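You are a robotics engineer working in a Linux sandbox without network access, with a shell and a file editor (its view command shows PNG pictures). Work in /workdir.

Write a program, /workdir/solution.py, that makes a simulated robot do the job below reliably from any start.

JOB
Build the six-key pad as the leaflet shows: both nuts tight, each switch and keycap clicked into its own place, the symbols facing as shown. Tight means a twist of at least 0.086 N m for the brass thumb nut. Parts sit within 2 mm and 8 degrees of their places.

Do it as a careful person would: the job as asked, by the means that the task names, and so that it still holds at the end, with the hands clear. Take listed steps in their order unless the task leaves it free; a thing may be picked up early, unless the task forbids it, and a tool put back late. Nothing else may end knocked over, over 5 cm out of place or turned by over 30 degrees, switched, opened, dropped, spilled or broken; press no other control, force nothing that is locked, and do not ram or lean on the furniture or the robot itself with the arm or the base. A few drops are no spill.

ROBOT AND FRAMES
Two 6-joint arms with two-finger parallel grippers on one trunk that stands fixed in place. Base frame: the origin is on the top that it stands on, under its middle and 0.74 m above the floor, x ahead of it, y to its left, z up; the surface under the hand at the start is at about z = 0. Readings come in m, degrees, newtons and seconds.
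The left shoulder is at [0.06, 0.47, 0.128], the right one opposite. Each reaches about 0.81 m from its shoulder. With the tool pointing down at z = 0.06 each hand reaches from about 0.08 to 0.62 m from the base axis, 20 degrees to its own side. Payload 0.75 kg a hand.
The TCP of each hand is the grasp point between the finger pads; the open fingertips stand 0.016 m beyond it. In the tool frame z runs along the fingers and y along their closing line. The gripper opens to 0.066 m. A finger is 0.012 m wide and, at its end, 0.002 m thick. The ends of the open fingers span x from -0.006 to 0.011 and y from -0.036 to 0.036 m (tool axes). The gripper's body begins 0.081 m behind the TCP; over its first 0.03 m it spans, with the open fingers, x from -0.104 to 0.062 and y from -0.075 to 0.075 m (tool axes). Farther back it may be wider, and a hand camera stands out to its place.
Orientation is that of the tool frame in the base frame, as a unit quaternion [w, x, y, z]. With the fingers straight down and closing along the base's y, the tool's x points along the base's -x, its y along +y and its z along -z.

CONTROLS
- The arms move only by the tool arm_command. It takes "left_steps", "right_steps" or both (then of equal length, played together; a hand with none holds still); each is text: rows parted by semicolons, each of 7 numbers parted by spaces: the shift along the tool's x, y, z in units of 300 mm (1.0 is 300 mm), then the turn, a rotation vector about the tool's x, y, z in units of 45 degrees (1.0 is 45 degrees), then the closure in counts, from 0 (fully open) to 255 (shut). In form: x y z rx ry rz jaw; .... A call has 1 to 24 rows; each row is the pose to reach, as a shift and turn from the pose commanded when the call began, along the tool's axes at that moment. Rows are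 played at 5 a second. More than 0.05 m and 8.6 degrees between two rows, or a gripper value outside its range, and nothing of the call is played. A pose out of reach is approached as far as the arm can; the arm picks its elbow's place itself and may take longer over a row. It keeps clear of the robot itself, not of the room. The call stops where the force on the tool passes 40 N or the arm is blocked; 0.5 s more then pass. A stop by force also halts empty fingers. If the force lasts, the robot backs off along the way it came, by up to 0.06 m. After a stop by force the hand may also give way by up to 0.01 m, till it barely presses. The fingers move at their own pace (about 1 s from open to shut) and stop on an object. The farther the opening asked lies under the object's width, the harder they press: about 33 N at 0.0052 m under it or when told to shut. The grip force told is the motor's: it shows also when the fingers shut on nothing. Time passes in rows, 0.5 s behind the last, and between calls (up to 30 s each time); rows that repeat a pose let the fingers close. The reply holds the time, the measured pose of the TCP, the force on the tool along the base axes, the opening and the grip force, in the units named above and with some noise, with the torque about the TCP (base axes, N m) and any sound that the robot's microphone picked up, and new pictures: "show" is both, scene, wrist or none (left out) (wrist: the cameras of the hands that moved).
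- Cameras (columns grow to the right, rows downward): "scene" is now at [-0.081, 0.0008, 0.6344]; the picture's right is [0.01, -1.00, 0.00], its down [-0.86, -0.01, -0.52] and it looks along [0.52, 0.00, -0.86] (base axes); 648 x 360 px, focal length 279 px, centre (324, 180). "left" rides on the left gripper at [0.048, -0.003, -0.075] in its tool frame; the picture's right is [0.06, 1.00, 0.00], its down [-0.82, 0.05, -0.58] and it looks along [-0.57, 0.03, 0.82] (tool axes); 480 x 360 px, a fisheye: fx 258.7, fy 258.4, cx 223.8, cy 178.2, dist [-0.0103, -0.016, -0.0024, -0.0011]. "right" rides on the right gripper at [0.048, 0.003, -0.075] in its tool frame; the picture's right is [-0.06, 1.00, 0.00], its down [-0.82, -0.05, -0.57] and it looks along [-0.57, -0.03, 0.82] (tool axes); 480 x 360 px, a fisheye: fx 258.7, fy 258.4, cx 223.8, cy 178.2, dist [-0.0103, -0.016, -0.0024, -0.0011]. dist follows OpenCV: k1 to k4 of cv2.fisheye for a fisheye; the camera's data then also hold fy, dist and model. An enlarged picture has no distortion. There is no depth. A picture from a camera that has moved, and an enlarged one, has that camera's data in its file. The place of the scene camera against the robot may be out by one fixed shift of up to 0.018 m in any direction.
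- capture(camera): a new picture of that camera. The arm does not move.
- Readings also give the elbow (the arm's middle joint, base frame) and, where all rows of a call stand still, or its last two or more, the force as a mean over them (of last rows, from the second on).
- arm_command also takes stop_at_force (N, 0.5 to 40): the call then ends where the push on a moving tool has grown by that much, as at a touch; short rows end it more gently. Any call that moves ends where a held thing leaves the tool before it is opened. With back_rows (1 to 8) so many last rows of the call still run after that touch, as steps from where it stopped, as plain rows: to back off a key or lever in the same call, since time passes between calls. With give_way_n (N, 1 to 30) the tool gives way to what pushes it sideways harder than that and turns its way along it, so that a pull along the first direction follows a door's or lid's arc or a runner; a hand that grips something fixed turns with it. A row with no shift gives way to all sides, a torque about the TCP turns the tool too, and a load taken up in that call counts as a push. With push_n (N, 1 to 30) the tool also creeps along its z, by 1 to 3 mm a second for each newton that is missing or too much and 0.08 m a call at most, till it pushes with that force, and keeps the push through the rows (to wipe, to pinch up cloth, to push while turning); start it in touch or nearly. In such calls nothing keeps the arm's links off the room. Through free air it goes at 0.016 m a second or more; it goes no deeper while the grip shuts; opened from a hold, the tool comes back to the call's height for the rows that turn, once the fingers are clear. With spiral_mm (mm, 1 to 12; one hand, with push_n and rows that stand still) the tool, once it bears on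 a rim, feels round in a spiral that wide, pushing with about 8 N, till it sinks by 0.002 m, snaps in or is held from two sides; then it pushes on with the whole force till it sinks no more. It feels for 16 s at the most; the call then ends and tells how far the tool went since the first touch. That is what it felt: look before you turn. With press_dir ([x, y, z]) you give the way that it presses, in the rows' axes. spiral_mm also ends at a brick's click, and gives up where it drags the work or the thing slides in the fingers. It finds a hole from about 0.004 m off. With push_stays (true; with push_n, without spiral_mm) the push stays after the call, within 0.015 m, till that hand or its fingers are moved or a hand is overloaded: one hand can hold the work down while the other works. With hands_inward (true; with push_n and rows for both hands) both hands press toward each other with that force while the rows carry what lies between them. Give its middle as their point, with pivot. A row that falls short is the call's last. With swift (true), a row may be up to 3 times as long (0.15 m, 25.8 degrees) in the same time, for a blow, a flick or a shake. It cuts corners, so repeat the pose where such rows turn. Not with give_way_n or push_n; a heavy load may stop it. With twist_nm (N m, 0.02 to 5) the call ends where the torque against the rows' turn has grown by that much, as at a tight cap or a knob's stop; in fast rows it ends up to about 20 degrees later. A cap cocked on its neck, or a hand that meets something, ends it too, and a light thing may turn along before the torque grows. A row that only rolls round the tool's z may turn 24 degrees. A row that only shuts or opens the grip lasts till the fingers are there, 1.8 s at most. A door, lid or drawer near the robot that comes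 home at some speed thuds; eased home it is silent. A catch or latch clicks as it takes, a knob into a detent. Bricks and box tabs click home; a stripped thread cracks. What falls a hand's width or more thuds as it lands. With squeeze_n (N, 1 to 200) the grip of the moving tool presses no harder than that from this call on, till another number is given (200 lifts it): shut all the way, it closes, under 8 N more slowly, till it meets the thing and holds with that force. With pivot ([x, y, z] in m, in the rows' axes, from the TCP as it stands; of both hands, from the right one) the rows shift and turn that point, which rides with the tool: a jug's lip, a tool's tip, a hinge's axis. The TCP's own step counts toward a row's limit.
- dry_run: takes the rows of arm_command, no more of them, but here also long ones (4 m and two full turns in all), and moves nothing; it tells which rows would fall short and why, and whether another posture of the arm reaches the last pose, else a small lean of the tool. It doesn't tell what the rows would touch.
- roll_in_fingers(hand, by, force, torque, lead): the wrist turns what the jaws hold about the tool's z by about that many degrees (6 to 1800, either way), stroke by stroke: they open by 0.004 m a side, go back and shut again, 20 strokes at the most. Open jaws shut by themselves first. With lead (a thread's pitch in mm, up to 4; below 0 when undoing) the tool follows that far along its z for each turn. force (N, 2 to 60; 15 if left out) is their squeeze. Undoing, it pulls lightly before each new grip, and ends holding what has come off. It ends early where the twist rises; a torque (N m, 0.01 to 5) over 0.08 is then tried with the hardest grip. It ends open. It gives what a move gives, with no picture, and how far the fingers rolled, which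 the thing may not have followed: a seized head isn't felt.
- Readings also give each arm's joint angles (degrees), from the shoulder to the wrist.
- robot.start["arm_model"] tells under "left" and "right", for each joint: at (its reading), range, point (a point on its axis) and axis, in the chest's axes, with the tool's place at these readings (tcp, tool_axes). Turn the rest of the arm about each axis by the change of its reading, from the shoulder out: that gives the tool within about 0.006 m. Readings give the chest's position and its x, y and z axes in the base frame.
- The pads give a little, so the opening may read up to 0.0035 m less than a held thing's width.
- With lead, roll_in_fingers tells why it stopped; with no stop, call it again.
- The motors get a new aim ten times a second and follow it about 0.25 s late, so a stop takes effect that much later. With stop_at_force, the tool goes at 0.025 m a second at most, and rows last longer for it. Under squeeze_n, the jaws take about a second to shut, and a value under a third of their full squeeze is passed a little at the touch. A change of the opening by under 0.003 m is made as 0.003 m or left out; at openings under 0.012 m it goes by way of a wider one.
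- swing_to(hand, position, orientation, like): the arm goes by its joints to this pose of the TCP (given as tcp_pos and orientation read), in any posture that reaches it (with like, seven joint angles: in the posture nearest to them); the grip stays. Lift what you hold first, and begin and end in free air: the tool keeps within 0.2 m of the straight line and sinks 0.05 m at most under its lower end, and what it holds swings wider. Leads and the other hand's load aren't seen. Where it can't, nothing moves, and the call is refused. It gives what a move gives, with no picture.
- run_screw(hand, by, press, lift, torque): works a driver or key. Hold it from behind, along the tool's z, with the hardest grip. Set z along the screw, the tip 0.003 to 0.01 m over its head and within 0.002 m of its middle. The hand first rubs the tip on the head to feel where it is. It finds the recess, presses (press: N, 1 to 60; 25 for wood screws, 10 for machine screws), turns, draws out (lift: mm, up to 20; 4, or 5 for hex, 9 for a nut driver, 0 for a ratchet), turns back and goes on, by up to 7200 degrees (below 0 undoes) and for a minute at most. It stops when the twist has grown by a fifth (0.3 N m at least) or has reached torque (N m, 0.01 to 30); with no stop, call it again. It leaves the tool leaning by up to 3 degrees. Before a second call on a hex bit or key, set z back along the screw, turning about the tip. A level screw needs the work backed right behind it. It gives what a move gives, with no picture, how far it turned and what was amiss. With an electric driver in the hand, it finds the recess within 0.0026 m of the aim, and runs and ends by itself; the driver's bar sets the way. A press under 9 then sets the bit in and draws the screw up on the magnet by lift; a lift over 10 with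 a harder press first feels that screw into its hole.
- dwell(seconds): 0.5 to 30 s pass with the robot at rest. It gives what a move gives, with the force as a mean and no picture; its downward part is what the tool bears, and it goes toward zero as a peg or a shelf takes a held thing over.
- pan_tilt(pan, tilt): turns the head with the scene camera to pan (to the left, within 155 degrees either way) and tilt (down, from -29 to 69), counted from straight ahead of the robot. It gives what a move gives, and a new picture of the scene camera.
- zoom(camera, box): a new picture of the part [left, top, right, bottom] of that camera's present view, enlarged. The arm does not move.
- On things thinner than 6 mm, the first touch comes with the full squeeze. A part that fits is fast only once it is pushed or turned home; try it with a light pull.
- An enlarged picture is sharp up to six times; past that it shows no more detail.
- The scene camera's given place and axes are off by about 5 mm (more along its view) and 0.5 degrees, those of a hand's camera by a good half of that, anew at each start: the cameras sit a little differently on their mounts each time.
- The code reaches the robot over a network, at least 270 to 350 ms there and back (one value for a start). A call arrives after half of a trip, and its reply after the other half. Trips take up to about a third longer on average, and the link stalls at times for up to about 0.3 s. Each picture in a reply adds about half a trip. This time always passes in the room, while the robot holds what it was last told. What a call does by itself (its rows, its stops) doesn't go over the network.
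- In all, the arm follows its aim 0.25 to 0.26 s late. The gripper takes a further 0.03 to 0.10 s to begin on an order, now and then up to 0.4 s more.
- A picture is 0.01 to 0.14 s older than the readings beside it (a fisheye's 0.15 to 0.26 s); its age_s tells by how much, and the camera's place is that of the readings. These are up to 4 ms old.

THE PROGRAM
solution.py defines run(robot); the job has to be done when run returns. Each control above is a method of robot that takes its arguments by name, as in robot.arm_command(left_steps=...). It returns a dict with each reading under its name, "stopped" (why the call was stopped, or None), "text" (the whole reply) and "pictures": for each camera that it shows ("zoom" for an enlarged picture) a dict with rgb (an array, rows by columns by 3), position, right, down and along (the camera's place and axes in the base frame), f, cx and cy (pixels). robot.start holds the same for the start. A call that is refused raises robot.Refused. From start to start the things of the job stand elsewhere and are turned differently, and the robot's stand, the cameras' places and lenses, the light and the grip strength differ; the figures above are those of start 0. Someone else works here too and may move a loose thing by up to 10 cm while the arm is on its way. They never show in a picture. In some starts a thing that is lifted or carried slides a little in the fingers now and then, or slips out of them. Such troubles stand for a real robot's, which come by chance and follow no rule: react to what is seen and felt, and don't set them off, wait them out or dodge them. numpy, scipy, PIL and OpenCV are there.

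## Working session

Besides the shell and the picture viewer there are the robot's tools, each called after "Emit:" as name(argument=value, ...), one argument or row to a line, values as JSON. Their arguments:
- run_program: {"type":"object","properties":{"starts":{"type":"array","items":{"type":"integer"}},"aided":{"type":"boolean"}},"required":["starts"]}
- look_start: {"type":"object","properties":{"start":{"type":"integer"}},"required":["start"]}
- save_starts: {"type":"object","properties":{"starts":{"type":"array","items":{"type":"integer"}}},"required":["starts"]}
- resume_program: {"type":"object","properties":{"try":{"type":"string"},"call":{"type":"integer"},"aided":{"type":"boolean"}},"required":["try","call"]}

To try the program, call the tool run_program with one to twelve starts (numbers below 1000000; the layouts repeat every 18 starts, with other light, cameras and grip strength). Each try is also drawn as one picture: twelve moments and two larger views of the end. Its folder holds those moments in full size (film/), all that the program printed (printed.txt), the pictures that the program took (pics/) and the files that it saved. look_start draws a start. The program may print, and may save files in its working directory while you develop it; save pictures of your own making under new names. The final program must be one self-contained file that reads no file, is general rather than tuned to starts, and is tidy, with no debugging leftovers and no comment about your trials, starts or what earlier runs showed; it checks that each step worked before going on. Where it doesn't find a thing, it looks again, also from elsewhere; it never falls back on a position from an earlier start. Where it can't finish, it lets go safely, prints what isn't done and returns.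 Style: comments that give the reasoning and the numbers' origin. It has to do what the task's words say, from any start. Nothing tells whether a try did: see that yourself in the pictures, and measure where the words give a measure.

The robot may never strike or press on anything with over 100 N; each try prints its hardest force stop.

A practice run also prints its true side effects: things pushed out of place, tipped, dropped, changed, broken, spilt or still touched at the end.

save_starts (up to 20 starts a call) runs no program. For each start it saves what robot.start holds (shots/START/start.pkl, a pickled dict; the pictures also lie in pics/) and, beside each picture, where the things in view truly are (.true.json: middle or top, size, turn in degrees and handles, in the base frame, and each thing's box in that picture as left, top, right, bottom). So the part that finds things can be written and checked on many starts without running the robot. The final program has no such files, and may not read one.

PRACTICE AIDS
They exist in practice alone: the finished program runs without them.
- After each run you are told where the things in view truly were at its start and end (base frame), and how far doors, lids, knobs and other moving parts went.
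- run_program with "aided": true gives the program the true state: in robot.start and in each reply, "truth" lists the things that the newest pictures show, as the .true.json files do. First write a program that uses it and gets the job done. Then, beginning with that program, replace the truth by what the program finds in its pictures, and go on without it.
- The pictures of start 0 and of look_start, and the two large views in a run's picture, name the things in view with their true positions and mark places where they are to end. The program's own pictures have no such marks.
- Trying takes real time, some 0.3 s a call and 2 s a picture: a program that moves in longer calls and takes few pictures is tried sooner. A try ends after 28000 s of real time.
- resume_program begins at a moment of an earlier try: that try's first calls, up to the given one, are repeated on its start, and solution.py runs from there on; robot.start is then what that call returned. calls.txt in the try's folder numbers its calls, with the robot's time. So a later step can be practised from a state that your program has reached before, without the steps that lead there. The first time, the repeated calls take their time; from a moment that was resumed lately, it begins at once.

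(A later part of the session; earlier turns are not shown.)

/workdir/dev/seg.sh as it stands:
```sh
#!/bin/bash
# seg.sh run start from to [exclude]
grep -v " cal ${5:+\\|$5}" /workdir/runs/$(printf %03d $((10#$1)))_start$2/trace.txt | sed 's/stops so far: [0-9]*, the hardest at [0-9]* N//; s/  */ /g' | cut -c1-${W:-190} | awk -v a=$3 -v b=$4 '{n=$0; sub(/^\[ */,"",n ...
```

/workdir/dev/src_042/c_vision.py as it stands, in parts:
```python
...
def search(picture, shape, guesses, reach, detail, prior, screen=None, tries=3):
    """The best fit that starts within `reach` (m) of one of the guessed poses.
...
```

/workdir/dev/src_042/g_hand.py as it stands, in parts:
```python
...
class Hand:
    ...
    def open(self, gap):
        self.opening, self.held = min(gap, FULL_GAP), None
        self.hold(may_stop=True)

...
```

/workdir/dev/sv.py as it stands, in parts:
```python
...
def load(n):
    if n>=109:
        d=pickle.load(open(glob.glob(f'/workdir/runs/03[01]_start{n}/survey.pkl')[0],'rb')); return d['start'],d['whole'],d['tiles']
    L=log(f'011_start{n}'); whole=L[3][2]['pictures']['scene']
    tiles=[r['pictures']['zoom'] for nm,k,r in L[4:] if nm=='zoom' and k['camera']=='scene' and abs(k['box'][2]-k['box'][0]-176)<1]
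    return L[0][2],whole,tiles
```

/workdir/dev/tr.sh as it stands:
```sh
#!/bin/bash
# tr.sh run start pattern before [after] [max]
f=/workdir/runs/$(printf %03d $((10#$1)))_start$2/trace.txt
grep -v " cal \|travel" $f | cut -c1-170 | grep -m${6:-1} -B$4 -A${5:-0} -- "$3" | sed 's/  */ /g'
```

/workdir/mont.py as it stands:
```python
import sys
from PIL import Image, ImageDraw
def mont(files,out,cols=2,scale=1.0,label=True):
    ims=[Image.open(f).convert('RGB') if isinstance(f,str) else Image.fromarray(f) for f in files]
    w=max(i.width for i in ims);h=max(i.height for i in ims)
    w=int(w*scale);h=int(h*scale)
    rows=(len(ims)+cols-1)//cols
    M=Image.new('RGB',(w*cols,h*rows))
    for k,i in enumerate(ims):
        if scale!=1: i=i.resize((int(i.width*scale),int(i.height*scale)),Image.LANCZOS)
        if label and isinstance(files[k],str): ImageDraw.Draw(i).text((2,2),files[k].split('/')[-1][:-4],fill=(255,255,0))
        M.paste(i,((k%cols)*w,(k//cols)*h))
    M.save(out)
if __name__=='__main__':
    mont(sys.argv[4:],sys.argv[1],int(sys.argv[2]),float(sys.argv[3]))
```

View /workdir/pics/a.png

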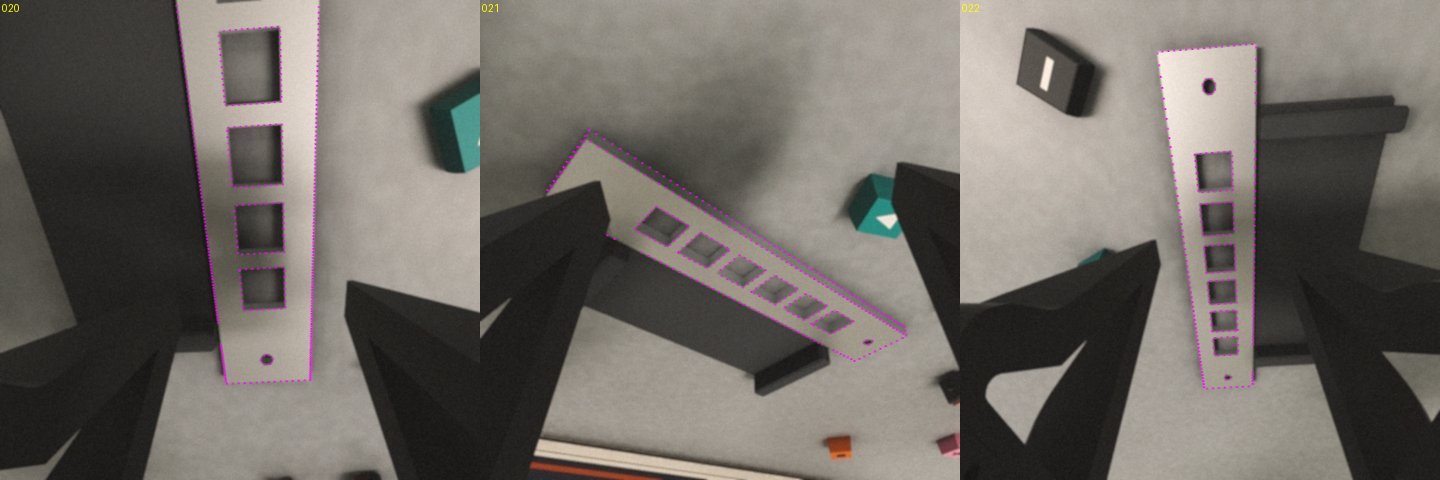

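```bash
cd /workdir; grep -h "TAMP\|WITHHELD" runs/042_start*/trace.txt | cut -c1-60; W=200 dev/tr.sh 42 126 "not home" 22 0 | cut -c1-150 | grep -v LOW; echo; dev/tr.sh 42 135 "green switch: the jaws" 7 8| cut -c1-170; echo; dev/tr.sh 42 131 "straight move" 8 0 | cut -c1-170
```

```text
[1630 2455.7]   WITHHELD
[1646 2479.9]   TAMP True
[1413 2237.2]   WITHHELD
[1427 2259.6]   TAMP True
[1258 1989.1]   TAMP False
[1316 2071.0]   TAMP False
[1551 2437.7]   WITHHELD
[1566 2461.3]   TAMP True
[1076 1810.4]   WITHHELD
[1090 1832.4]   TAMP True
[1545 2558.1]   TAMP False
[1231 1950.2] press (16, 18, 18) F[-1.1, 0.0, 13.8] Tz-0.01 gap16.3 [-0.01 -0.22 -0.87]
[1232 1951.7] press (20, 22, 22) F[1.8, -1.0, 14.9] Tz-0.06 gap16.3 [-0.22 -0.33 -0.76]
[1233 1953.2] press (24, 26, 26) F[2.1, -4.8, 16.4] Tz-0.01 gap16.3 [-0.03 -0.15 -1.02]
[1234 1954.6] press (28, 30, 30) F[1.2, -2.7, 18.8] Tz0.04 gap16.6 [ 0.07 -0.05 -0.98]
[1235 1956.1] press (32, 34, 34) F[2.2, -3.5, 21.2] Tz-0.03 gap16.6 [ 0.02 -0.1 -0.17]
[1236 1957.5] press (36, 38, 38) F[2.4, -3.7, 23.1] Tz-0.09 gap16.6 [ 0.01 -0.07 -0.38]
[1236 1957.5] click False F[2.4, -3.7, 23.1] Tz-0.09 gap16.6
[1241 1962.9] pad ov205 0.90/829 [-0.15 0.14 -0.05 -0. 0.13 -0. ]
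[1242 1962.9] seated white keycap ov206 0.96/377 [ 0.71 0.73 -0.63 0.04 -0.38 0.05] aside 1.02 h -0.59 
[1248 1974.3] settle [ 0.63 -0.94 -0.35 0.09 0.08 0.03]
[1250 1977.3] press (8, 10, 10) F[1.9, -2.3, 10.0] Tz-0.05 gap0.0 [ 0.4 0.24 -0.56]
[1251 1978.7] press (12, 14, 14) F[0.0, 0.0, 11.8] Tz-0.04 gap0.0 [ 0.34 0.23 -0.01]
[1252 1980.2] press (16, 18, 18) F[1.4, -2.1, 15.9] Tz-0.05 gap0.0 [ 0.43 0.23 -0.08]
[1253 1981.6] press (20, 22, 22) F[1.6, -2.1, 19.0] Tz-0.08 gap0.0 [ 0.38 0.11 -0.04]
[1254 1983.1] press (24, 26, 26) F[2.3, -0.2, 20.9] Tz-0.04 gap0.0 [0.38 0.12 0. ]
[1255 1984.5] press (28, 30, 30) F[-0.2, 2.2, 21.2] Tz-0.03 gap0.0 [ 0.44 0.24 -0.13]
[1256 1986.0] press (32, 34, 34) F[2.3, -0.2, 22.2] Tz-0.05 gap0.0 [ 0.38 0.22 -0.01]
[1257 1987.5] press (36, 38, 38) F[1.1, 0.5, 25.9] Tz-0.01 gap0.0 [ 0.39 0.21 -0. ]
[1257 1987.5] click False F[1.1, 0.5, 25.9] Tz-0.01 gap0.0
[1258 1989.1] TAMP False
[1260 1990.5] pad ov207 0.93/757 [ 0.14 -0.19 0.02 -0.02 0.09 0.03]
[1261 1990.5] seated white keycap ov208 0.88/380 [ 0.16 0.31 0.06 -3.7 9.23 -0.38] aside 0.43 h 1.19 
[1261 1990.5] PRINT The white keycap: it is not home.

[ 964 1524.8] settle [-0.16 -0.65 -0.56 0.19 -0.01 0.27]
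[ 966 1527.6] ===== green switch cpu 130
[ 966 1527.6] grasp left seat 0.8 open 27 [0. 0. 2.5] 
[ 970 1539.6] loose ov155 0.86/418 [-0.61 0.47 -0.94 -0.79 -0.3 0.84] at [381.11 181.12 7.06] tilt 32 colour [38. 96. 53.] med [120. 118. 116.] misfit 0.9 
[ 970 1539.6] grasp left seat 0.8 open 27 [0. 0. 2.5] 
[ 973 1543.5] loose ov156 0.88/452 [ 0.27 0.21 0.17 0.24 -0.24 0.09] at [381.33 180.81 7.07] tilt 31 colour [ 42. 100. 56.] med [102. 104. 99.] misfit 1.1 
[ 983 1556.8] settle [-0.98 -0.1 -0.15 0.16 -0.07 0.21]
[ 984 1558.7] PRINT The green switch: the jaws shut to 0.0 mm.
[ 984 1558.7] free hands
[ 997 1566.2] survey missing [] base [280.36 76.91 0. 0. 0. -89.71]
[ 997 1566.2] ===== green switch cpu 138
[ 997 1566.2] grasp left seat 0.8 open 27 [0. 0. 2.5] 
[1001 1584.1] loose ov157 0.87/417 [-0.09 0.42 -0.38 -0.66 -0.29 0.47] at [381.2 189.94 7.25] tilt 32 colour [36. 94. 52.] med [113. 111. 109.] misfit 0.7 
[1001 1584.1] grasp left seat 0.8 open 27 [0. 0. 2.5] 
[1004 1588.0] loose ov158 0.89/489 [ 0.19 0.06 0.04 0.11 -0.28 0.07] at [381.26 189.76 7.18] tilt 31 colour [ 41. 100. 58.] med [115. 119. 111.] misfit 1.1 
[1012 1598.8] settle [-0.68 -0.58 -0.08 0.06 -0.11 -0.01]

[ 130 221.0] settle [ 0.3 0.23 0.08 0.09 0.1 -0.03]
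[ 131 222.4] press (2, 5, 5) F[-0.4, 1.0, 3.8] Tz0.03 gap31.6 [-0.52 -0.21 -0.17]
[ 136 227.7] pad ov10 0.98/313 [-0.27 0.02 -0.02 0.01 -0.02 -0.02]
[ 137 227.7] seated circuit board ov11 0.97/394 [-0.45 0.41 -0.52 -0.04 0.09 0.04] aside 0.64 h -0.40 [(' base', [0.192, -0.103, 0.016], 78.0, 0), ('board', [0.183,
[ 137 227.7] ===== switch plate cpu 38
[ 137 227.7] grasp right seat 4.1 open 37 [0. 0. 2.82] 
[ 141 241.3] loose ov12 1.00/393 [ 1.12 -0.02 -1.02 -0.37 -0.69 -0.02] at [ 266.93 -358.3 7.16] tilt 29 
[ 141 241.3] grasp right seat 5.6 open 40 [-14. 0. -0.3] 
[ 141 241.3] PRINT The switch plate: a straight move leaves the arm's reach.
```

```bash
cd /workdir; grep "heard\|=====\|click \|TAMP" runs/042_start126/trace.txt | sed -n '/purple/,$p' | cut -c1-130 | sed 's/  */ /g' | head -40;  W=150 dev/seg.sh 42 126 1212 1231 "LOW\|held ov\|pad ov"
```

```text
[1117 1772.0] ===== purple switch cpu 132
[1146 1820.6] ===== purple switch cpu 134
[1186 1882.8] * arm_command ['heard: snap']
[1186 1882.8] click True F[-0.1, -1.4, 8.2] Tz0.00 gap13.2
[1189 1886.7] ===== white keycap cpu 141
[1236 1957.5] click False F[2.4, -3.7, 23.1] Tz-0.09 gap16.6
[1257 1987.5] click False F[1.1, 0.5, 25.9] Tz-0.01 gap0.0
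[1258 1989.1] TAMP False
[1273 2000.5] ===== white keycap cpu 155
[1294 2039.1] click False F[1.0, 0.2, 22.8] Tz-0.05 gap16.3
[1315 2069.3] click False F[0.7, 2.2, 29.2] Tz0.01 gap0.0
[1316 2071.0] TAMP False
[1319 2072.4] ===== teal keycap cpu 163
[1358 2138.1] * arm_command ['heard: snap']
[1358 2138.1] click True F[0.7, -1.0, 16.4] Tz0.00 gap16.1
[1361 2142.1] ===== grey keycap cpu 172
[1386 2183.5] ===== grey keycap cpu 175
[1431 2258.5] * arm_command ['heard: snap']
[1431 2258.5] click True F[0.7, -0.6, 17.8] Tz-0.05 gap16.1
[1434 2262.5] ===== orange keycap cpu 192
[1484 2334.9] * arm_command ['heard: snap']
[1484 2334.9] click True F[-0.1, 0.3, 13.7] Tz0.00 gap16.3
[1487 2338.9] ===== black keycap cpu 203
[1516 2384.9] ===== black keycap cpu 205
[1565 2459.6] * arm_command ['heard: snap']
[1565 2459.6] click True F[1.2, -1.6, 12.2] Tz-0.02 gap0.0
[1566 2461.3] TAMP True
[1566 2461.3] ===== pink keycap cpu 213
[1600 2513.2] * arm_command ['heard: snap']
[1600 2513.2] click True F[0.4, 0.0, 13.8] Tz0.01 gap16.1
[1212 1923.9] travel left [204.31 121.51 51.21] [ 62. 13. 105. 12. 67. -119.]
[1215 1925.2] both [-1.37 -0.6 16.43 -0.3 0. -0.35] aside 1.54 h 16.46 F[0.6, -0.2, 2.3] Tz-0.03 gap16.3
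[1217 1930.4] settle [-0.04 0.61 -0.73 -0.36 0.22 0.17]
[1221 1933.0] both [-0.43 0.17 7.63 0.11 -0.06 -0.06] aside 0.47 h 7.65 F[-0.7, 0.7, 2.0] Tz0.02 gap16.3
[1223 1938.3] settle [-0.06 0.14 0.27 0.13 0.09 0.18]
[1225 1941.5] press (3, 6, 6) F[0.8, -0.6, 7.1] Tz-0.06 gap16.3 [ 0.83 0.36 -0.29]
[1228 1942.8] both [ 0.74 0.32 1.28 0.1 -0.1 -0.22] aside 0.83 h 1.29 F[1.6, -1.7, 8.7] Tz-0.03 gap16.3
[1229 1947.3] press (8, 10, 10) F[-0.9, 2.0, 9.2] Tz-0.01 gap16.3 [-0.03 0.07 -0.1 ]
[1230 1948.8] press (12, 14, 14) F[0.3, -1.7, 11.5] Tz-0.06 gap16.3 [-0.11 -0.03 -0.05]
[1231 1950.2] press (16, 18, 18) F[-1.1, 0.0, 13.8] Tz-0.01 gap16.3 [-0.01 -0.22 -0.87]
```

```bash
cd /workdir; W=150 dev/seg.sh 42 126 1273 1320 "LOW\|pad ov" | grep -v "press ([12]" ; cat > dev/capstat.py <<'EOF'
import sys,re,glob,numpy as np
rows=[]
for run in sys.argv[1:]:
  for f in sorted(glob.glob(f'/workdir/runs/{run}_start*/trace.txt')):
    part=None; both=None; presses=[]; snap=False
    for l in open(f):
        if '=====' in l: part=l.split('===== ')[1].split(' cpu')[0]; both=None; presses=[]
        if not part or 'keycap' not in part: continue
        if ' both ' in l: both=[float(x) for x in re.search(r'both \[(.*?)\]',l).group(1).split()]; presses=[]
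        m=re.search(r'press \((\d+), (\d+), \d+\) F\[(.*?)\].*gap([\d.]+) \[(.*)\]',l)
        if m and int(m.group(2))>6: presses.append((int(m.group(2)),[float(x) for x in m.group(3).split(',')],[float(x) for x in m.group(5).split()]))
        if ' click ' in l and both and presses:
            rows.append((presses[-1][0],f.split('start')[1][:3],part[:5],'True' in l,both[0],both[1],both[2],both[3],both[4],both[5],max(p[1][2] for p in presses))); both=None
rows.sort(key=lambda r:(r[1],r[0]))
for s in sorted({r[1] for r in rows}):
    print(s,' | '.join('%s%d/%.0f (%.1f %.1f)'%('' if r[3] else 'NO ',r[0],r[10],r[4],r[5]) for r in rows if r[1]==s))
EOF
python dev/capstat.py 039 042
```

```text
[1273 2000.5] survey missing [] base [251.61 120.47 0. 0. 0. -1.48]
[1273 2000.5] ===== white keycap cpu 155
[1273 2000.5] grasp left seat 0.2 open 30 [0. 0. 3.] 
[1275 2013.2] travel left [208.86 123.75 64.44] [ 60. 11. 106. 13. 65. 59.]
[1277 2014.6] loose ov209 0.82/350 [-0.3 -0.4 0.4 -0.3 0.11 -0.07] at [203.16 121.49 32.42] tilt 10 colour [153. 166. 275.] med [147. 129. 72.] misfit
[1277 2014.6] grasp left seat 0.2 open 30 [0. 0. 3.] 
[1281 2019.5] loose ov211 0.75/450 [-0.26 -0.14 0.05 -0.18 0.43 -0.15] at [202.9 121.37 32.52] tilt 11 colour [131. 131. 130.] med [168. 158. 145.] mi
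[1285 2025.8] settle [-0.46 0.43 -0.13 -0.12 -0.05 -0.25]
[1286 2027.5] closed F[0.8, -1.0, 3.2] Tz-0.07 gap16.1
[1287 2028.9] press (8, 10, 10) F[1.6, -2.2, 10.9] Tz-0.03 gap16.1 [-0. 0. -0.09]
[1293 2037.7] press (32, 34, 34) F[2.1, -2.9, 21.1] Tz-0.01 gap16.3 [-0.05 0.04 -0.5 ]
[1294 2039.1] press (36, 38, 38) F[1.0, 0.2, 22.8] Tz-0.05 gap16.3 [-0.04 -0.06 -1.04]
[1294 2039.1] click False F[1.0, 0.2, 22.8] Tz-0.05 gap16.3
[1300 2044.5] whole [-0.26 0. 0. 0. 0. 0.06]
[1302 2044.5] seated white keycap ov214 0.90/408 [-0.32 0.33 -0.15 0.45 0.51 0.01] aside 0.46 h -0.07 
[1306 2056.2] settle [-0.03 0.59 -0.67 0.18 -0.08 -0.08]
[1308 2059.1] press (8, 10, 10) F[2.0, -1.8, 8.7] Tz0.05 gap0.0 [ 0.16 0.44 -0.74]
[1314 2067.9] press (32, 34, 34) F[-0.7, 2.0, 24.1] Tz-0.06 gap0.0 [ 0.21 0.61 -0.13]
[1315 2069.3] press (36, 38, 38) F[0.7, 2.2, 29.2] Tz0.01 gap0.0 [ 0.46 0.45 -0.19]
[1315 2069.3] click False F[0.7, 2.2, 29.2] Tz0.01 gap0.0
[1316 2071.0] TAMP False
[1319 2072.4] seated white keycap ov216 0.88/239 [-0.5 0.23 0.02 -0.43 0.21 -0.01] aside 0.56 h 0.07 
[1319 2072.4] ===== teal keycap cpu 163
[1319 2072.4] grasp left seat 3.3 open 30 [0. 0. 3.] 
100 18/16 (-0.2 0.2) | 22/16 (-0.2 -0.2) | 22/17 (-0.4 0.1) | 26/20 (-0.0 0.1) | 30/22 (-0.7 -0.2)
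101 14/12 (-0.7 0.1) | 14/12 (0.3 -0.2) | 18/19 (0.3 0.2) | 18/17 (-0.1 0.1) | 26/19 (0.4 0.0) | 30/22 (0.4 0.2)
102 10/10 (-0.1 0.2) | 14/12 (0.7 0.2) | 14/12 (0.9 -0.1) | 18/16 (-0.6 0.2) | 26/19 (0.8 0.1) | 30/22 (0.5 0.2)
104 14/11 (-0.3 -0.1) | 18/16 (-0.6 -0.1) | 18/15 (-0.5 -0.2) | 26/18 (-0.7 -0.3) | 26/18 (-0.3 -0.3) | 34/22 (-0.4 -0.3)
105 14/12 (0.5 0.1) | 14/12 (0.6 0.2) | 18/16 (-0.2 0.0) | 26/20 (0.5 -0.1) | 30/19 (1.2 -0.1) | 30/20 (0.7 0.2)
106 10/11 (0.4 0.2) | 14/15 (0.3 -0.1) | 14/13 (-0.1 0.2) | 18/17 (0.6 -0.1) | 26/21 (0.3 0.2) | 30/21 (0.4 0.2)
107 14/12 (0.2 -0.1) | 14/16 (0.6 -0.1) | 18/18 (-0.5 -0.3) | 18/17 (0.4 -0.2) | 18/16 (1.1 -0.1) | 30/21 (0.5 -0.2)
114 18/16 (-0.6 0.1) | 18/14 (-0.5 0.1) | 18/17 (-0.3 -0.3) | 22/19 (-0.0 0.0) | 22/17 (-0.4 -0.0) | 22/18 (-0.4 0.2)
118 14/14 (-0.4 -0.1) | 14/11 (-0.5 -0.2) | 22/17 (-0.3 -0.3) | 30/23 (-0.6 -0.3)
120 14/12 (-0.1 -0.2) | 14/10 (0.6 0.2) | 14/11 (1.0 -0.0) | 18/13 (-0.7 0.2) | 18/14 (0.9 0.2) | 34/24 (0.6 0.1)
121 18/17 (0.2 -0.2) | 22/16 (0.9 0.2) | 34/22 (-0.4 -0.0) | 38/24 (-0.0 0.1)
124 10/10 (0.5 0.1) | 14/12 (0.4 0.1) | 18/15 (0.6 -0.1) | 22/18 (0.6 0.0) | 30/21 (0.5 -0.0) | 30/21 (1.0 -0.2)
126 18/14 (-0.1 -0.1) | 18/14 (-0.5 0.1) | 18/14 (-0.1 -0.1) | 22/16 (-0.4 -0.1) | 22/18 (-0.5 0.1) | NO 38/23 (0.7 0.3)
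128 10/11 (-0.6 0.0) | 14/10 (0.2 0.2) | 14/11 (0.3 0.2) | 18/18 (-0.9 -0.2) | 18/18 (0.5 0.3) | 26/22 (-0.3 0.1)
129 18/14 (0.6 -0.1) | 26/19 (0.6 -0.0) | 26/19 (0.7 0.1) | 30/21 (0.5 0.1)
130 NO 38/23 (0.8 -0.1)
131 14/13 (-0.8 -0.0) | 14/13 (-0.2 -0.1) | 14/11 (-0.5 0.1) | 18/16 (-0.3 -0.0) | 22/15 (-0.2 0.1) | 22/18 (-0.2 -0.2)
```

```bash
cd /workdir; python - <<'EOF'
import pickle
for t in pickle.load(open('runs/042_start126/truth_end.pkl','rb')):
    if 'keycap' in t['name'] or 'base' in t['name'] or 'key switch' in t['name']: print(t)
EOF
grep "heard\|===== .* switch" runs/042_start126/trace.txt | head -20| cut -c1-150 | sed 's/  */ /g'; tail -3 runs/042_start126/calls.txt | cut -c1-200; python mont.py pics/a.png 4 0.75 runs/042_start126/ov/{206,208,214,216}.jpg
```

```text
{'name': 'keypad base', 'centre': [0.254, 0.119, 0.016], 'size': [0.19, 0.084, 0.031], 'yaw': -1.0, 'tilt': 0, 'foot_top_z': [0.0, 0.031]}
{'name': 'red key switch', 'centre': [0.206, 0.12, 0.027], 'size': [0.016, 0.016, 0.019], 'yaw': 179.0, 'tilt': 0, 'foot_top_z': [0.018, 0.037]}
{'name': 'yellow key switch', 'centre': [0.225, 0.12, 0.027], 'size': [0.016, 0.016, 0.019], 'yaw': 179.0, 'tilt': 0, 'foot_top_z': [0.018, 0.037]}
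{'name': 'brown key switch', 'centre': [0.263, 0.119, 0.027], 'size': [0.016, 0.016, 0.019], 'yaw': 179.0, 'tilt': 0, 'foot_top_z': [0.018, 0.037]}
{'name': 'green key switch', 'centre': [0.282, 0.118, 0.027], 'size': [0.016, 0.016, 0.019], 'yaw': 179.0, 'tilt': 0, 'foot_top_z': [0.018, 0.037]}
{'name': 'purple key switch', 'centre': [0.301, 0.118, 0.027], 'size': [0.016, 0.016, 0.019], 'yaw': 179.0, 'tilt': 0, 'foot_top_z': [0.018, 0.037]}
{'name': 'white keycap', 'centre': [0.206, 0.121, 0.037], 'size': [0.018, 0.018, 0.011], 'yaw': -1.0, 'tilt': 0, 'foot_top_z': [0.031, 0.043]}
{'name': 'teal keycap', 'centre': [0.225, 0.12, 0.037], 'size': [0.018, 0.018, 0.011], 'yaw': -1.0, 'tilt': 0, 'foot_top_z': [0.031, 0.043]}
{'name': 'grey keycap', 'centre': [0.244, 0.119, 0.037], 'size': [0.018, 0.018, 0.011], 'yaw': -2.0, 'tilt': 0, 'foot_top_z': [0.031, 0.043]}
{'name': 'orange keycap', 'centre': [0.263, 0.119, 0.037], 'size': [0.018, 0.018, 0.011], 'yaw': -2.0, 'tilt': 0, 'foot_top_z': [0.031, 0.043]}
{'name': 'black keycap', 'centre': [0.282, 0.118, 0.037], 'size': [0.018, 0.018, 0.011], 'yaw': -1.0, 'tilt': 0, 'foot_top_z': [0.031, 0.043]}
{'name': 'pink keycap', 'centre': [0.301, 0.118, 0.037], 'size': [0.018, 0.018, 0.011], 'yaw': 179.0, 'tilt': 0, 'foot_top_z': [0.031, 0.043]}
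[ 593 980.4] ===== red switch cpu 72
[ 626 1040.4] ===== red switch cpu 76
[ 670 1106.0] * arm_command ['the left tool went since the first touch: [0.0002, -0.0002, -0.0009]', 'heard: snap', 'stopped in row 2 (left hand): i
[ 676 1112.9] ===== yellow switch cpu 80
[ 709 1156.7] ===== yellow switch cpu 82
[ 743 1205.4] * arm_command ['the left tool went since the first touch: [0.0001, -0.0001, -0.0009]', 'heard: snap', 'stopped in row 2 (left hand): i
[ 749 1212.5] ===== blue switch cpu 87
[ 790 1264.6] ===== blue switch cpu 95
[ 819 1321.3] ===== blue switch cpu 98
[ 852 1381.0] ===== blue switch cpu 102
[ 890 1446.3] ===== blue switch cpu 106
[ 936 1513.8] * arm_command ['heard: snap']
[ 939 1517.8] ===== brown switch cpu 112
[ 964 1558.2] ===== brown switch cpu 115
[ 999 1611.3] * arm_command ['the left tool went since the first touch: [0.0001, -0.0001, -0.0009]', 'heard: snap', 'stopped in row 2 (left hand): i
[1005 1618.9] ===== green switch cpu 121
[1048 1666.3] ===== green switch cpu 123
[1074 1709.0] ===== green switch cpu 126
[1114 1768.0] * arm_command ['heard: snap']
[1117 1772.0] ===== purple switch cpu 132
1605 2520.1 s arm_command
1606 2523.8 s arm_command
1607 2524.1 s capture
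```

View /workdir/pics/a.png

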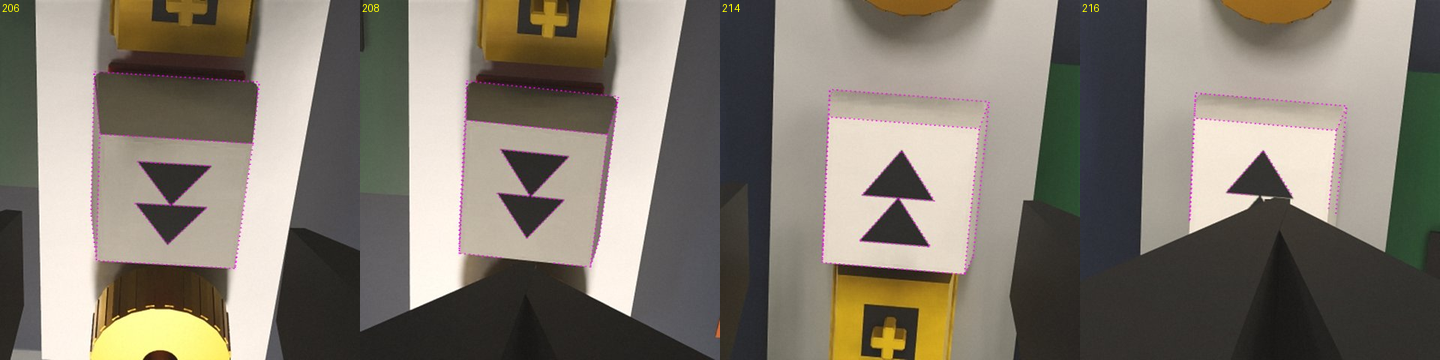

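```bash
cd /workdir; wc -l src/*.py; cat src/j_skills.py src/k_job.py
```

```text
    94 src/a_geometry.py
   263 src/b_shapes.py
   228 src/c_vision.py
    70 src/d_arm.py
   215 src/e_things.py
   309 src/f_survey.py
   345 src/g_hand.py
   228 src/h_plan.py
   187 src/i_sight.py
   232 src/j_skills.py
   230 src/k_job.py
  2401 total
from i_sight import *


# ---------------------------------------------------------------- taking, laying down and mounting parts

TWIST = 0.12            # N m: well over the 0.086 asked for, and under the 0.22 at which the pads slip
NUT_GAP = 26.0          # mm: the open jaws pass round a nut with 4 mm to spare


def pinch(grasp, part):
    """From BACK over a part: looks once more from close by, goes round it and shuts the jaws."""
    hand = grasp.hand
    hand.glide(part.pose @ grasp.tool @ shift(z=-0.014))
    sight_loose(hand, part, 4 * MM)
    goal = part.pose @ grasp.tool
    hand.glide(goal @ shift(z=-2 * MM), 5 * MM)
    hand.settle(goal, 0.7 * MM, 0.5 * MM)
    if distance(hand.pose, goal) > 2.5 * MM:
        raise Trouble("the fingers do not get round it")
    close_on(hand, part, inverse(grasp.tool), grasp.width)


def close_on(hand, part, grasp, width):
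    hand.grip(part.squeeze)
    if not part.width - 4 < hand.gap < width + 2.5:      # the pads give by up to 3.5 mm
        raise Trouble(f"the jaws shut to {hand.gap:.1f} mm")
    hand.held, hand.grasp = part, grasp


def let_go(hand, gap):
    """Eases off any push, and opens."""
    hand.held.pose = hand.pose @ hand.grasp
    hand.glide(hand.pose)
    hand.open(gap)


def put_down(hand, T):
    """Lays the held part down at pose T, from 0.6 mm over the table."""
    part = hand.held
    hand.travel(shift(z=0.02) @ T @ inverse(hand.grasp))
    with suppress(Trouble):     # unseen, it is taken to sit as it did
        sight_held(hand)
    goal = shift(z=0.6 * MM) @ T @ inverse(hand.grasp)
    hand.glide(shift(z=2.5 * MM) @ goal, 5 * MM)
    hand.settle(goal, 3 * MM, 0.6 * MM, apply(hand.grasp, Piece.marks), tries=3)
    part.pose = part.settled(hand.pose @ hand.grasp)
    hand.open(hand.gap + 10)
    hand.glide(hand.pose @ shift(z=-BACK))


def free_roll(hand, nut, goal):
    """The widest range of the hand's spin at a pose in which its bracket meets nothing."""
    q = hand.joints(goal)
    widest = run = []
    for spin in range(-165, 166, 10) if q is not None else ():
        free = hand.clearance([hand.chain.tool(np.r_[q[:5], spin * hand.sense])], NUT_GAP, nut)[0] > 1.5 * MM
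        run = run + [spin] if free else []
        widest = max(widest, run, key=len)
    if len(widest) < 8:
        raise Trouble("there is no room to turn it")
    return widest[0], widest[-1], q[5] * hand.sense


def insert(hand, seat):
    """Brings the held part over a seat (in the pad's frame), and lowers it till it has gone in."""
    part, pad = hand.held, hand.room.base.pose

    def over(height):
        return shift(z=height) @ pad @ seat @ inverse(hand.grasp)

    if isinstance(part, Nut):       # the first stroke is to be a whole one
        first, _, spin = free_roll(hand, part, over(0))
        seat = seat @ turn("z", spin - first)
    hand.travel(over(part.entry + 0.012))
    pad = sight_both(hand)
    for _ in range(5):
        if isinstance(part, Cap):       # it has 2 mm to spare beside its neighbour
            hand.settle(over((CAP_HEIGHT + 2.5) * MM), MM, 1.5 * MM, apply(hand.grasp, part.marks), tries=4)
        hand.anchor()
        hand.glide(over(part.entry + 4 * MM), 4 * MM)
        pad = sight_both(hand)
        hand.settle(over(part.entry + 1.2 * MM), 0.33 * MM, 0.6 * MM, apply(hand.grasp, part.marks), tries=10)
        hand.glide(over(part.landing), MM)
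        if isinstance(part, Piece):
            hand.press(over(part.landing), 3, 6, 6)
        pad = sight_both(hand)
        if isinstance(part, Switch) and not is_in(part, pad) and part.standing(pad)[1] < part.landing:
            # Its hole leaves 0.15 mm a side, which is finer than the arm: it feels its way in.
            hand.hold(2, may_stop=True, push_n=18, spiral_mm=2)
            pad = sight_both(hand)
        if is_in(part, pad):
            return pad
    raise Trouble("it does not go in")


def is_in(part, pad):
    return part.fast or part.sits(pad, part.caught)


def lower_board(hand, pad):
    """Lowers the held board along the studs, to where it can be let go."""
    board = hand.held
    height = release_height(board, inverse(hand.grasp), hand.gap)
    goal = shift(z=height + 0.6 * MM) @ pad @ board.seat @ inverse(hand.grasp)
    hand.glide(shift(z=MM) @ goal, 2 * MM)
    hand.settle(goal, 0.45 * MM, 0.5 * MM, apply(hand.grasp, board.marks), tries=5)
    if height < 0.5 * MM:       # a board can hang on a stud
        hand.press(shift(z=-height - 0.6 * MM) @ goal, 2, 5, 5)


def line_up(grasp, plate):
    """From BACK over the loose plate: shifts it till its holes lie over those of the circuit board.

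    Each board has play on the studs, but a switch has to pass through both: its pin has 0.35 mm
    to spare in the one and its body 0.15 mm in the other.
    """
    hand, keys = grasp.hand, rect(95, 0, 0) * MM
    for spare in (0.4, 0.45, 0.55, 0.7):
        move, holes = sight_layers(hand), apply(plate.pose, keys)
        if np.linalg.norm(apply(move, holes) - holes, axis=1).max() < spare * MM:
            return
        pinch(grasp, plate)
        goal = shift(z=0.8 * MM) @ sight_layers(hand) @ hand.pose
        hand.glide(shift(z=0.8 * MM) @ hand.pose)
        hand.settle(goal, 0.3 * MM, 0.4 * MM, apply(hand.grasp, keys), tries=10)
        hand.open(grasp.opening)
        hand.lift(0.025)


def click_home(hand):
    """Presses harder and harder till it clicks; the robot itself stops at 40 N."""
    part, start = hand.held, hand.pose
    for force in range(10, 39, 4):
        # The part slides in the fingers, so each push counts from the height that has been reached.
        sunk, squeeze = start[2, 3] - hand.pose[2, 3], max(part.squeeze, 1.5 * force)
        if part.fast or sunk > 6 * MM:
            break
        if hand.press(shift(z=-sunk) @ start, force - 2, force, force, may_stop=True, squeeze_n=squeeze):
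            break
    part.pushes += not part.fast


def tamp(hand, cap):
    """Presses home a keycap that slid in the pads, with the shut fingertips on its top."""
    top = pose(hand.pose[:3, :3], apply(cap.pose, (0, 0, CAP_HEIGHT * MM)))
    hand.open(0)
    hand.settle(shift(z=2 * MM) @ top, MM, MM)
    hand.glide(top, MM)
    hand.held, hand.grasp = cap, inverse(hand.pose) @ cap.pose
    click_home(hand)
    hand.held = None
    hand.lift(0.025)


def stroke(hand, degrees, step, twist):
    """Turns the held nut by up to so many degrees; tells whether the twist ended that."""
    # Pressed down, the base stays put; left free, it turns along at about 0.08 N m.
    hand.press(hand.pose, 6, 12, 12)
    calls = int(np.ceil(degrees / 110))
    for _ in range(calls):
        stopped = hand.roll(degrees / calls, step, twist_nm=twist, may_stop=True)
        if stopped and "torque" not in stopped:
            raise Trouble(stopped)
        if stopped:
            return True
    return False


def regrip(hand, spin, aside):
    """Lets the nut go, turns back to `spin` and takes it again, `aside` of the pads' middle. Returns its height."""
    nut = hand.held
    let_go(hand, NUT_GAP)
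    hand.anchor()
    hand.roll(spin - hand.spin)
    pad = sight_seated(hand, nut)
    if not nut.sits(pad, nut.caught):
        raise Trouble("it has come off its stud")
    nut.pose = shift(*nut.pose[:3, 3]) @ turn("z", bearing(-hand.pose[:3, 0]))
    tool = shift(aside, 0, nut.tips) @ DOWN
    if distance(hand.pose, nut.pose @ tool) > 8 * MM:
        raise Trouble("the pad has slid away")
    hand.settle(nut.pose @ tool, 0.55 * MM, 0.8 * MM)
    close_on(hand, nut, inverse(tool), nut.width)
    return nut.standing(pad)[1]


def tighten(hand, pad, until):
    """Runs the held nut down, some seven turns, till it is under the height `until` or else tight.

    For the long strokes it has to sit on the wrist's axis, near the pads' rear edge, where a hard
    twist would squeeze it out. So these end at half the twist, and a short one from the pads'
    middle finishes it. A stop comes a quarter of a second late, hence the slow rows near the end.
    """
    nut = hand.held
    first, last, _ = free_roll(hand, nut, hand.pose)
    height, finishing, stops = nut.standing(pad)[1], 0, 0
    for _ in range(40):
        if height < until:
            return False
        if finishing:
            finishing -= 1
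            # Each further stop in a row makes it likelier that the height is misjudged than that the thread binds.
            stops = stops + 1 if stroke(hand, 45, 2, TWIST) else 0
            if stops and height < nut.home * min(stops, 3):
                return True
        elif stroke(hand, last - hand.spin, 5 if height < 1.3 * MM else 15, TWIST / 2) and height < 3 * MM:
            finishing = 3 if height < 1.3 * MM else 1
        height = regrip(hand, first, 0 if finishing else -TIPS[0, 3])
    raise Trouble("it does not get tight")


def fasten(hand, pad, loosely):
    """Drives home the held part that has gone in, and lets it go. A nut may be left `loosely`, 2 mm up."""
    part = hand.held
    if isinstance(part, Board):
        lower_board(hand, pad)
    elif isinstance(part, Nut):
        part.fast = tighten(hand, pad, 2.6 * MM if loosely else -np.inf)
    else:
        click_home(hand)
    let_go(hand, hand.gap + 9)
    hand.lift(0.025)
    if isinstance(part, Cap) and not part.fast and part.sits(sight_seated(hand, part), part.caught):
        tamp(hand, part)


def lies_home(part, pad):
    """Whether a part that has not clicked in or come tight is done all the same.

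    A board only has to lie in its place. A click may go unheard, as when the part has dropped in.
    """
    return part.sits(pad, part.home) and (isinstance(part, Board) or part.pushes >= 3)
from j_skills import *


# ---------------------------------------------------------------- the job

TRIES = 7       # so often a part may go wrong before the job is given up
LEANS = [(yaw, pitch, 0) for pitch in (-15, 0, 20) for yaw in (0, -40, 40, -90, 90, -140, 140)]


class Job:
    def __init__(self, robot):
        self.robot, self.room, self.head = robot, Room(robot.start), Head(robot)
        self.hands = [Hand(robot, side, self.room) for side in ("left", "right")]
        self.lay = 0.0      # the tilt at which the part in hand lay
        self.aim = DOWN     # the tool's pose at the grasp that was chosen last
        self.line_ups = 3   # tries that are left to line the boards up

    def park(self, but=None):
        for hand in self.hands:
            if hand is not but:
                hand.park()

    def go(self, hand, goal, opening):
        """Only one hand is over the work at a time."""
        self.park(but=hand)
        hand.opening = opening
        hand.travel(goal)

    def go_and_see(self, point, span):
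        """Takes the nearer hand to where its camera sees a point from `span` away, or a little farther."""
        for hand in sorted(self.hands, key=lambda hand: np.linalg.norm(hand.shoulder - point)):
            for goal in vantages(hand, point, LEANS, ((span, 0.65), (span + 0.04, 0.65)), 0.012):
                self.go(hand, goal, FULL_GAP)
                return hand
        raise Trouble("no hand gets to see the place")

    # ---- finding things

    def prepare(self):
        """Calibrates the cameras and arms on the base, and finds all things."""
        for pan, tilt_down in ((0, 62), (8, 58), (-8, 58)):
            try:
                self.robot.pan_tilt(pan=pan, tilt=tilt_down)
                self.park()
                sightings = find_landmarks(self.head.view(), self.room, self.head)
                for hand in self.hands:
                    hand.find_fingers()
                    sight_landmark(hand, sightings)
                    hand.park()
                landmark = self.room.base.pose
                self.survey(tumbled=False)
                base = self.room.base.pose
                if base is None or distance(base, landmark) > 2 * MM or angle(base, landmark) > 1:
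                    raise Trouble("the base was moved while the arms were calibrated on it")
                self.room.base.pose = landmark
                return
            except Trouble as trouble:
                print(f"Looking again: {trouble}.")
                for part in self.room.parts:
                    part.pose = None
        raise Trouble("the cameras do not show the work")

    def survey(self, tumbled=True):
        """With the arms out of the way, checks where everything is."""
        self.park()
        room, view = self.room, self.head.view()
        find_leaflet(view, room)
        for board in room.parts[:2]:
            board.heading = board.heading if board.pose is None else board.pose
        pad = room.base.pose
        riders = [] if pad is None else [part for part in room.parts if part.by_seat(pad)]
        if pad is not None:
            room.base.pose = find_again(view, room, room.base)
        if room.base.pose is None:
            room.base.pose = find_flat(view, room, room.base, room.pad())
        for part in riders:
            part.pose = None if room.base.pose is None else room.base.pose @ inverse(pad) @ part.pose
        for thing in room.things(room.robot, room.leaflet, room.base):
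            if not thing.mounted:
                thing.pose = find_again(view, room, thing)
        find_missing(view, room, tumbled)

    def hunt(self, thing):
        """Looks for a missing thing with the scene camera, and with the hands' at its seat and all over the table."""
        self.survey()
        places = [((x, y * side, 0), 0.24, 0.15) for side in (1, -1) for x, y in
                  ((0.2, 0.08), (0.38, 0.08), (0.38, 0.26), (0.5, 0.3), (0.38, 0.44), (0.2, 0.26), (0.03, 0.26), (0.03, 0.09))]
        if thing.seat is not None and self.room.base.pose is not None:
            places.insert(0, (apply(self.room.base.pose, thing.seat[:3, 3]), 0.15, 0.06))
        for place, span, radius in places:
            if thing.pose is not None:
                return
            with suppress(Trouble):
                hand = self.go_and_see(np.array(place), span)
                view = top_view(hand.look([place], radius))
                fingers = Thing("fingers", finger_screen(hand.gap))
                fingers.pose = hand.pose
                view.blind = cover(view, [fingers], 4)
                find_missing(view, self.room, tumbled=True)
        if thing.pose is None:
            thing.bad_leads.clear()
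            raise Trouble(f"no camera shows the {thing.name}")

    # ---- building

    def approach(self, part):
        """Chooses a grasp and brings its hand over the part; the close look may change the choice."""
        there = None
        for _ in range(3):
            grasp = choose_grasp(self.hands, part)
            if grasp is None and there is not None:
                break
            if grasp is None:       # the scene camera's millimetres may be all that is missing
                there = self.go_and_see(part.pose[:3, 3], 0.15)
            else:
                self.aim = part.pose @ grasp.tool
                goal = self.aim @ shift(z=-BACK)
                if there is grasp.hand and distance(there.pose, goal) < 0.018 and angle(there.pose, goal) < 15:
                    there.opening = grasp.opening
                    return grasp
                there = grasp.hand
                self.go(there, goal, grasp.opening)
            before = part.pose
            sight_loose(there, part, 0.01)
        if grasp is None:
            raise Trouble("neither hand can get at it")
        if angle(before, part.pose) > 15:
            raise Trouble("it shows differently from each side")
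        return grasp

    def lay_down(self, hand, roll=False):
        """Puts the held part on the table, as it lay before or rolled one step nearer to upright."""
        part, tilted = hand.held, self.lay
        rest = next_rest(part, tilted) if roll else min(part.rests, key=lambda rest: abs(rest - tilted))
        put_down(hand, choose_spot(self.hands, hand, rest))

    def advance(self, part):
        """Takes a part one step on: to a better place, nearer to upright, or home."""
        for thing in (self.room.base, part):
            if thing.pose is None:
                self.hunt(thing)
        grasp, pad = self.approach(part), self.room.base.pose
        hand, begun = grasp.hand, False
        self.lay = tilt(part.pose)
        if part.by_seat(pad):       # an earlier step has left it there
            pad = sight_pad(hand, part)
            part.mounted = lies_home(part, pad)
            if part.mounted:
                return
            begun = isinstance(part, Piece) and grasp.purpose == "seat" and part.sits(pad, part.caught, 4 * MM)
        pinch(grasp, part)
        if not begun:
            hand.lift(0.025)
            sight_held(hand)
            seat = choose_seat(hand, part, inverse(hand.grasp), hand.gap)[1] if grasp.purpose == "seat" else None
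            if seat is None:
                return self.lay_down(hand, grasp.purpose == "roll")
            pad = insert(hand, seat)
        loosely = isinstance(part, Nut) and self.line_ups > 0
        fasten(hand, pad, loosely)
        part.mounted = part.fast or lies_home(part, sight_seated(hand, part))
        if loosely:
            self.line_up()
        elif not part.mounted:
            raise Trouble("it is not home")

    def line_up(self):
        """Starting a nut jolts the loose boards, so they are lined up after that and before it clamps them."""
        self.line_ups -= 1
        plate = self.room.parts[1]
        grasp = best_grasp(self.hands, plate, self.room.base.pose @ plate.seat, "move")
        if grasp is not None:
            self.go(grasp.hand, self.room.base.pose @ plate.seat @ grasp.tool @ shift(z=-BACK), grasp.opening)
            line_up(grasp, plate)
        self.line_ups = 0

    def free_hands(self):
        """After a mishap: lays down what a hand still holds, and backs the fingers out."""
        for hand in self.hands:
            part = hand.held
            if part is not None:
                part.pose = hand.pose @ hand.grasp
            if part is not None and hand.gap > 8:
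                # What is on its stud or has clicked in would take the pad along.
                if not (part.fast or distance(part.pose, self.room.base.pose @ part.seat) < part.caught + MM):
                    with suppress(Trouble):
                        hand.lift(0.025)
                        self.lay_down(hand)
                if hand.held is not None:
                    with suppress(Trouble):
                        hand.glide(shift(z=-hand.pose[2, 3]) @ hand.pose, 5 * MM, stop_at_force=8, may_stop=True)
            if hand.pose[2, 3] < 0.06 or hand.held is not None:
                hand.open(hand.gap + 8)
                with suppress(Trouble):
                    hand.lift(0.03)

    def build(self, parts):
        """Fits the parts in their order. After a mishap, it sees anew where all things are."""
        for part in parts:
            mishaps = steps = 0
            while not part.mounted:
                steps += 1
                if mishaps >= TRIES or steps > 3 * TRIES:
                    raise Trouble(f"the {part.name} cannot be fitted")
                try:
                    self.advance(part)
                except (Trouble, self.robot.Refused) as trouble:
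                    print(f"The {part.name}: {trouble}.")
                    mishaps += 1
                    self.free_hands()
                    part.mounted = part.fast
                    part.bad_grasps.append(self.aim)
                    if mishaps % 3 == 0 and isinstance(part, Piece):     # it may not lie as it seemed to
                        part.pose = None
                    with suppress(Trouble):
                        self.survey()


def run(robot):
    job = Job(robot)
    try:
        job.prepare()
        job.build(job.room.parts)
    except (Trouble, robot.Refused) as trouble:
        print(f"Giving up: {trouble}.")
    job.free_hands()
    with suppress(Trouble):
        job.park()
    undone = [part.name for part in job.room.parts if not part.mounted]
    print("Not fitted: " + ", ".join(undone) + "." if undone else "The pad is built.")
```

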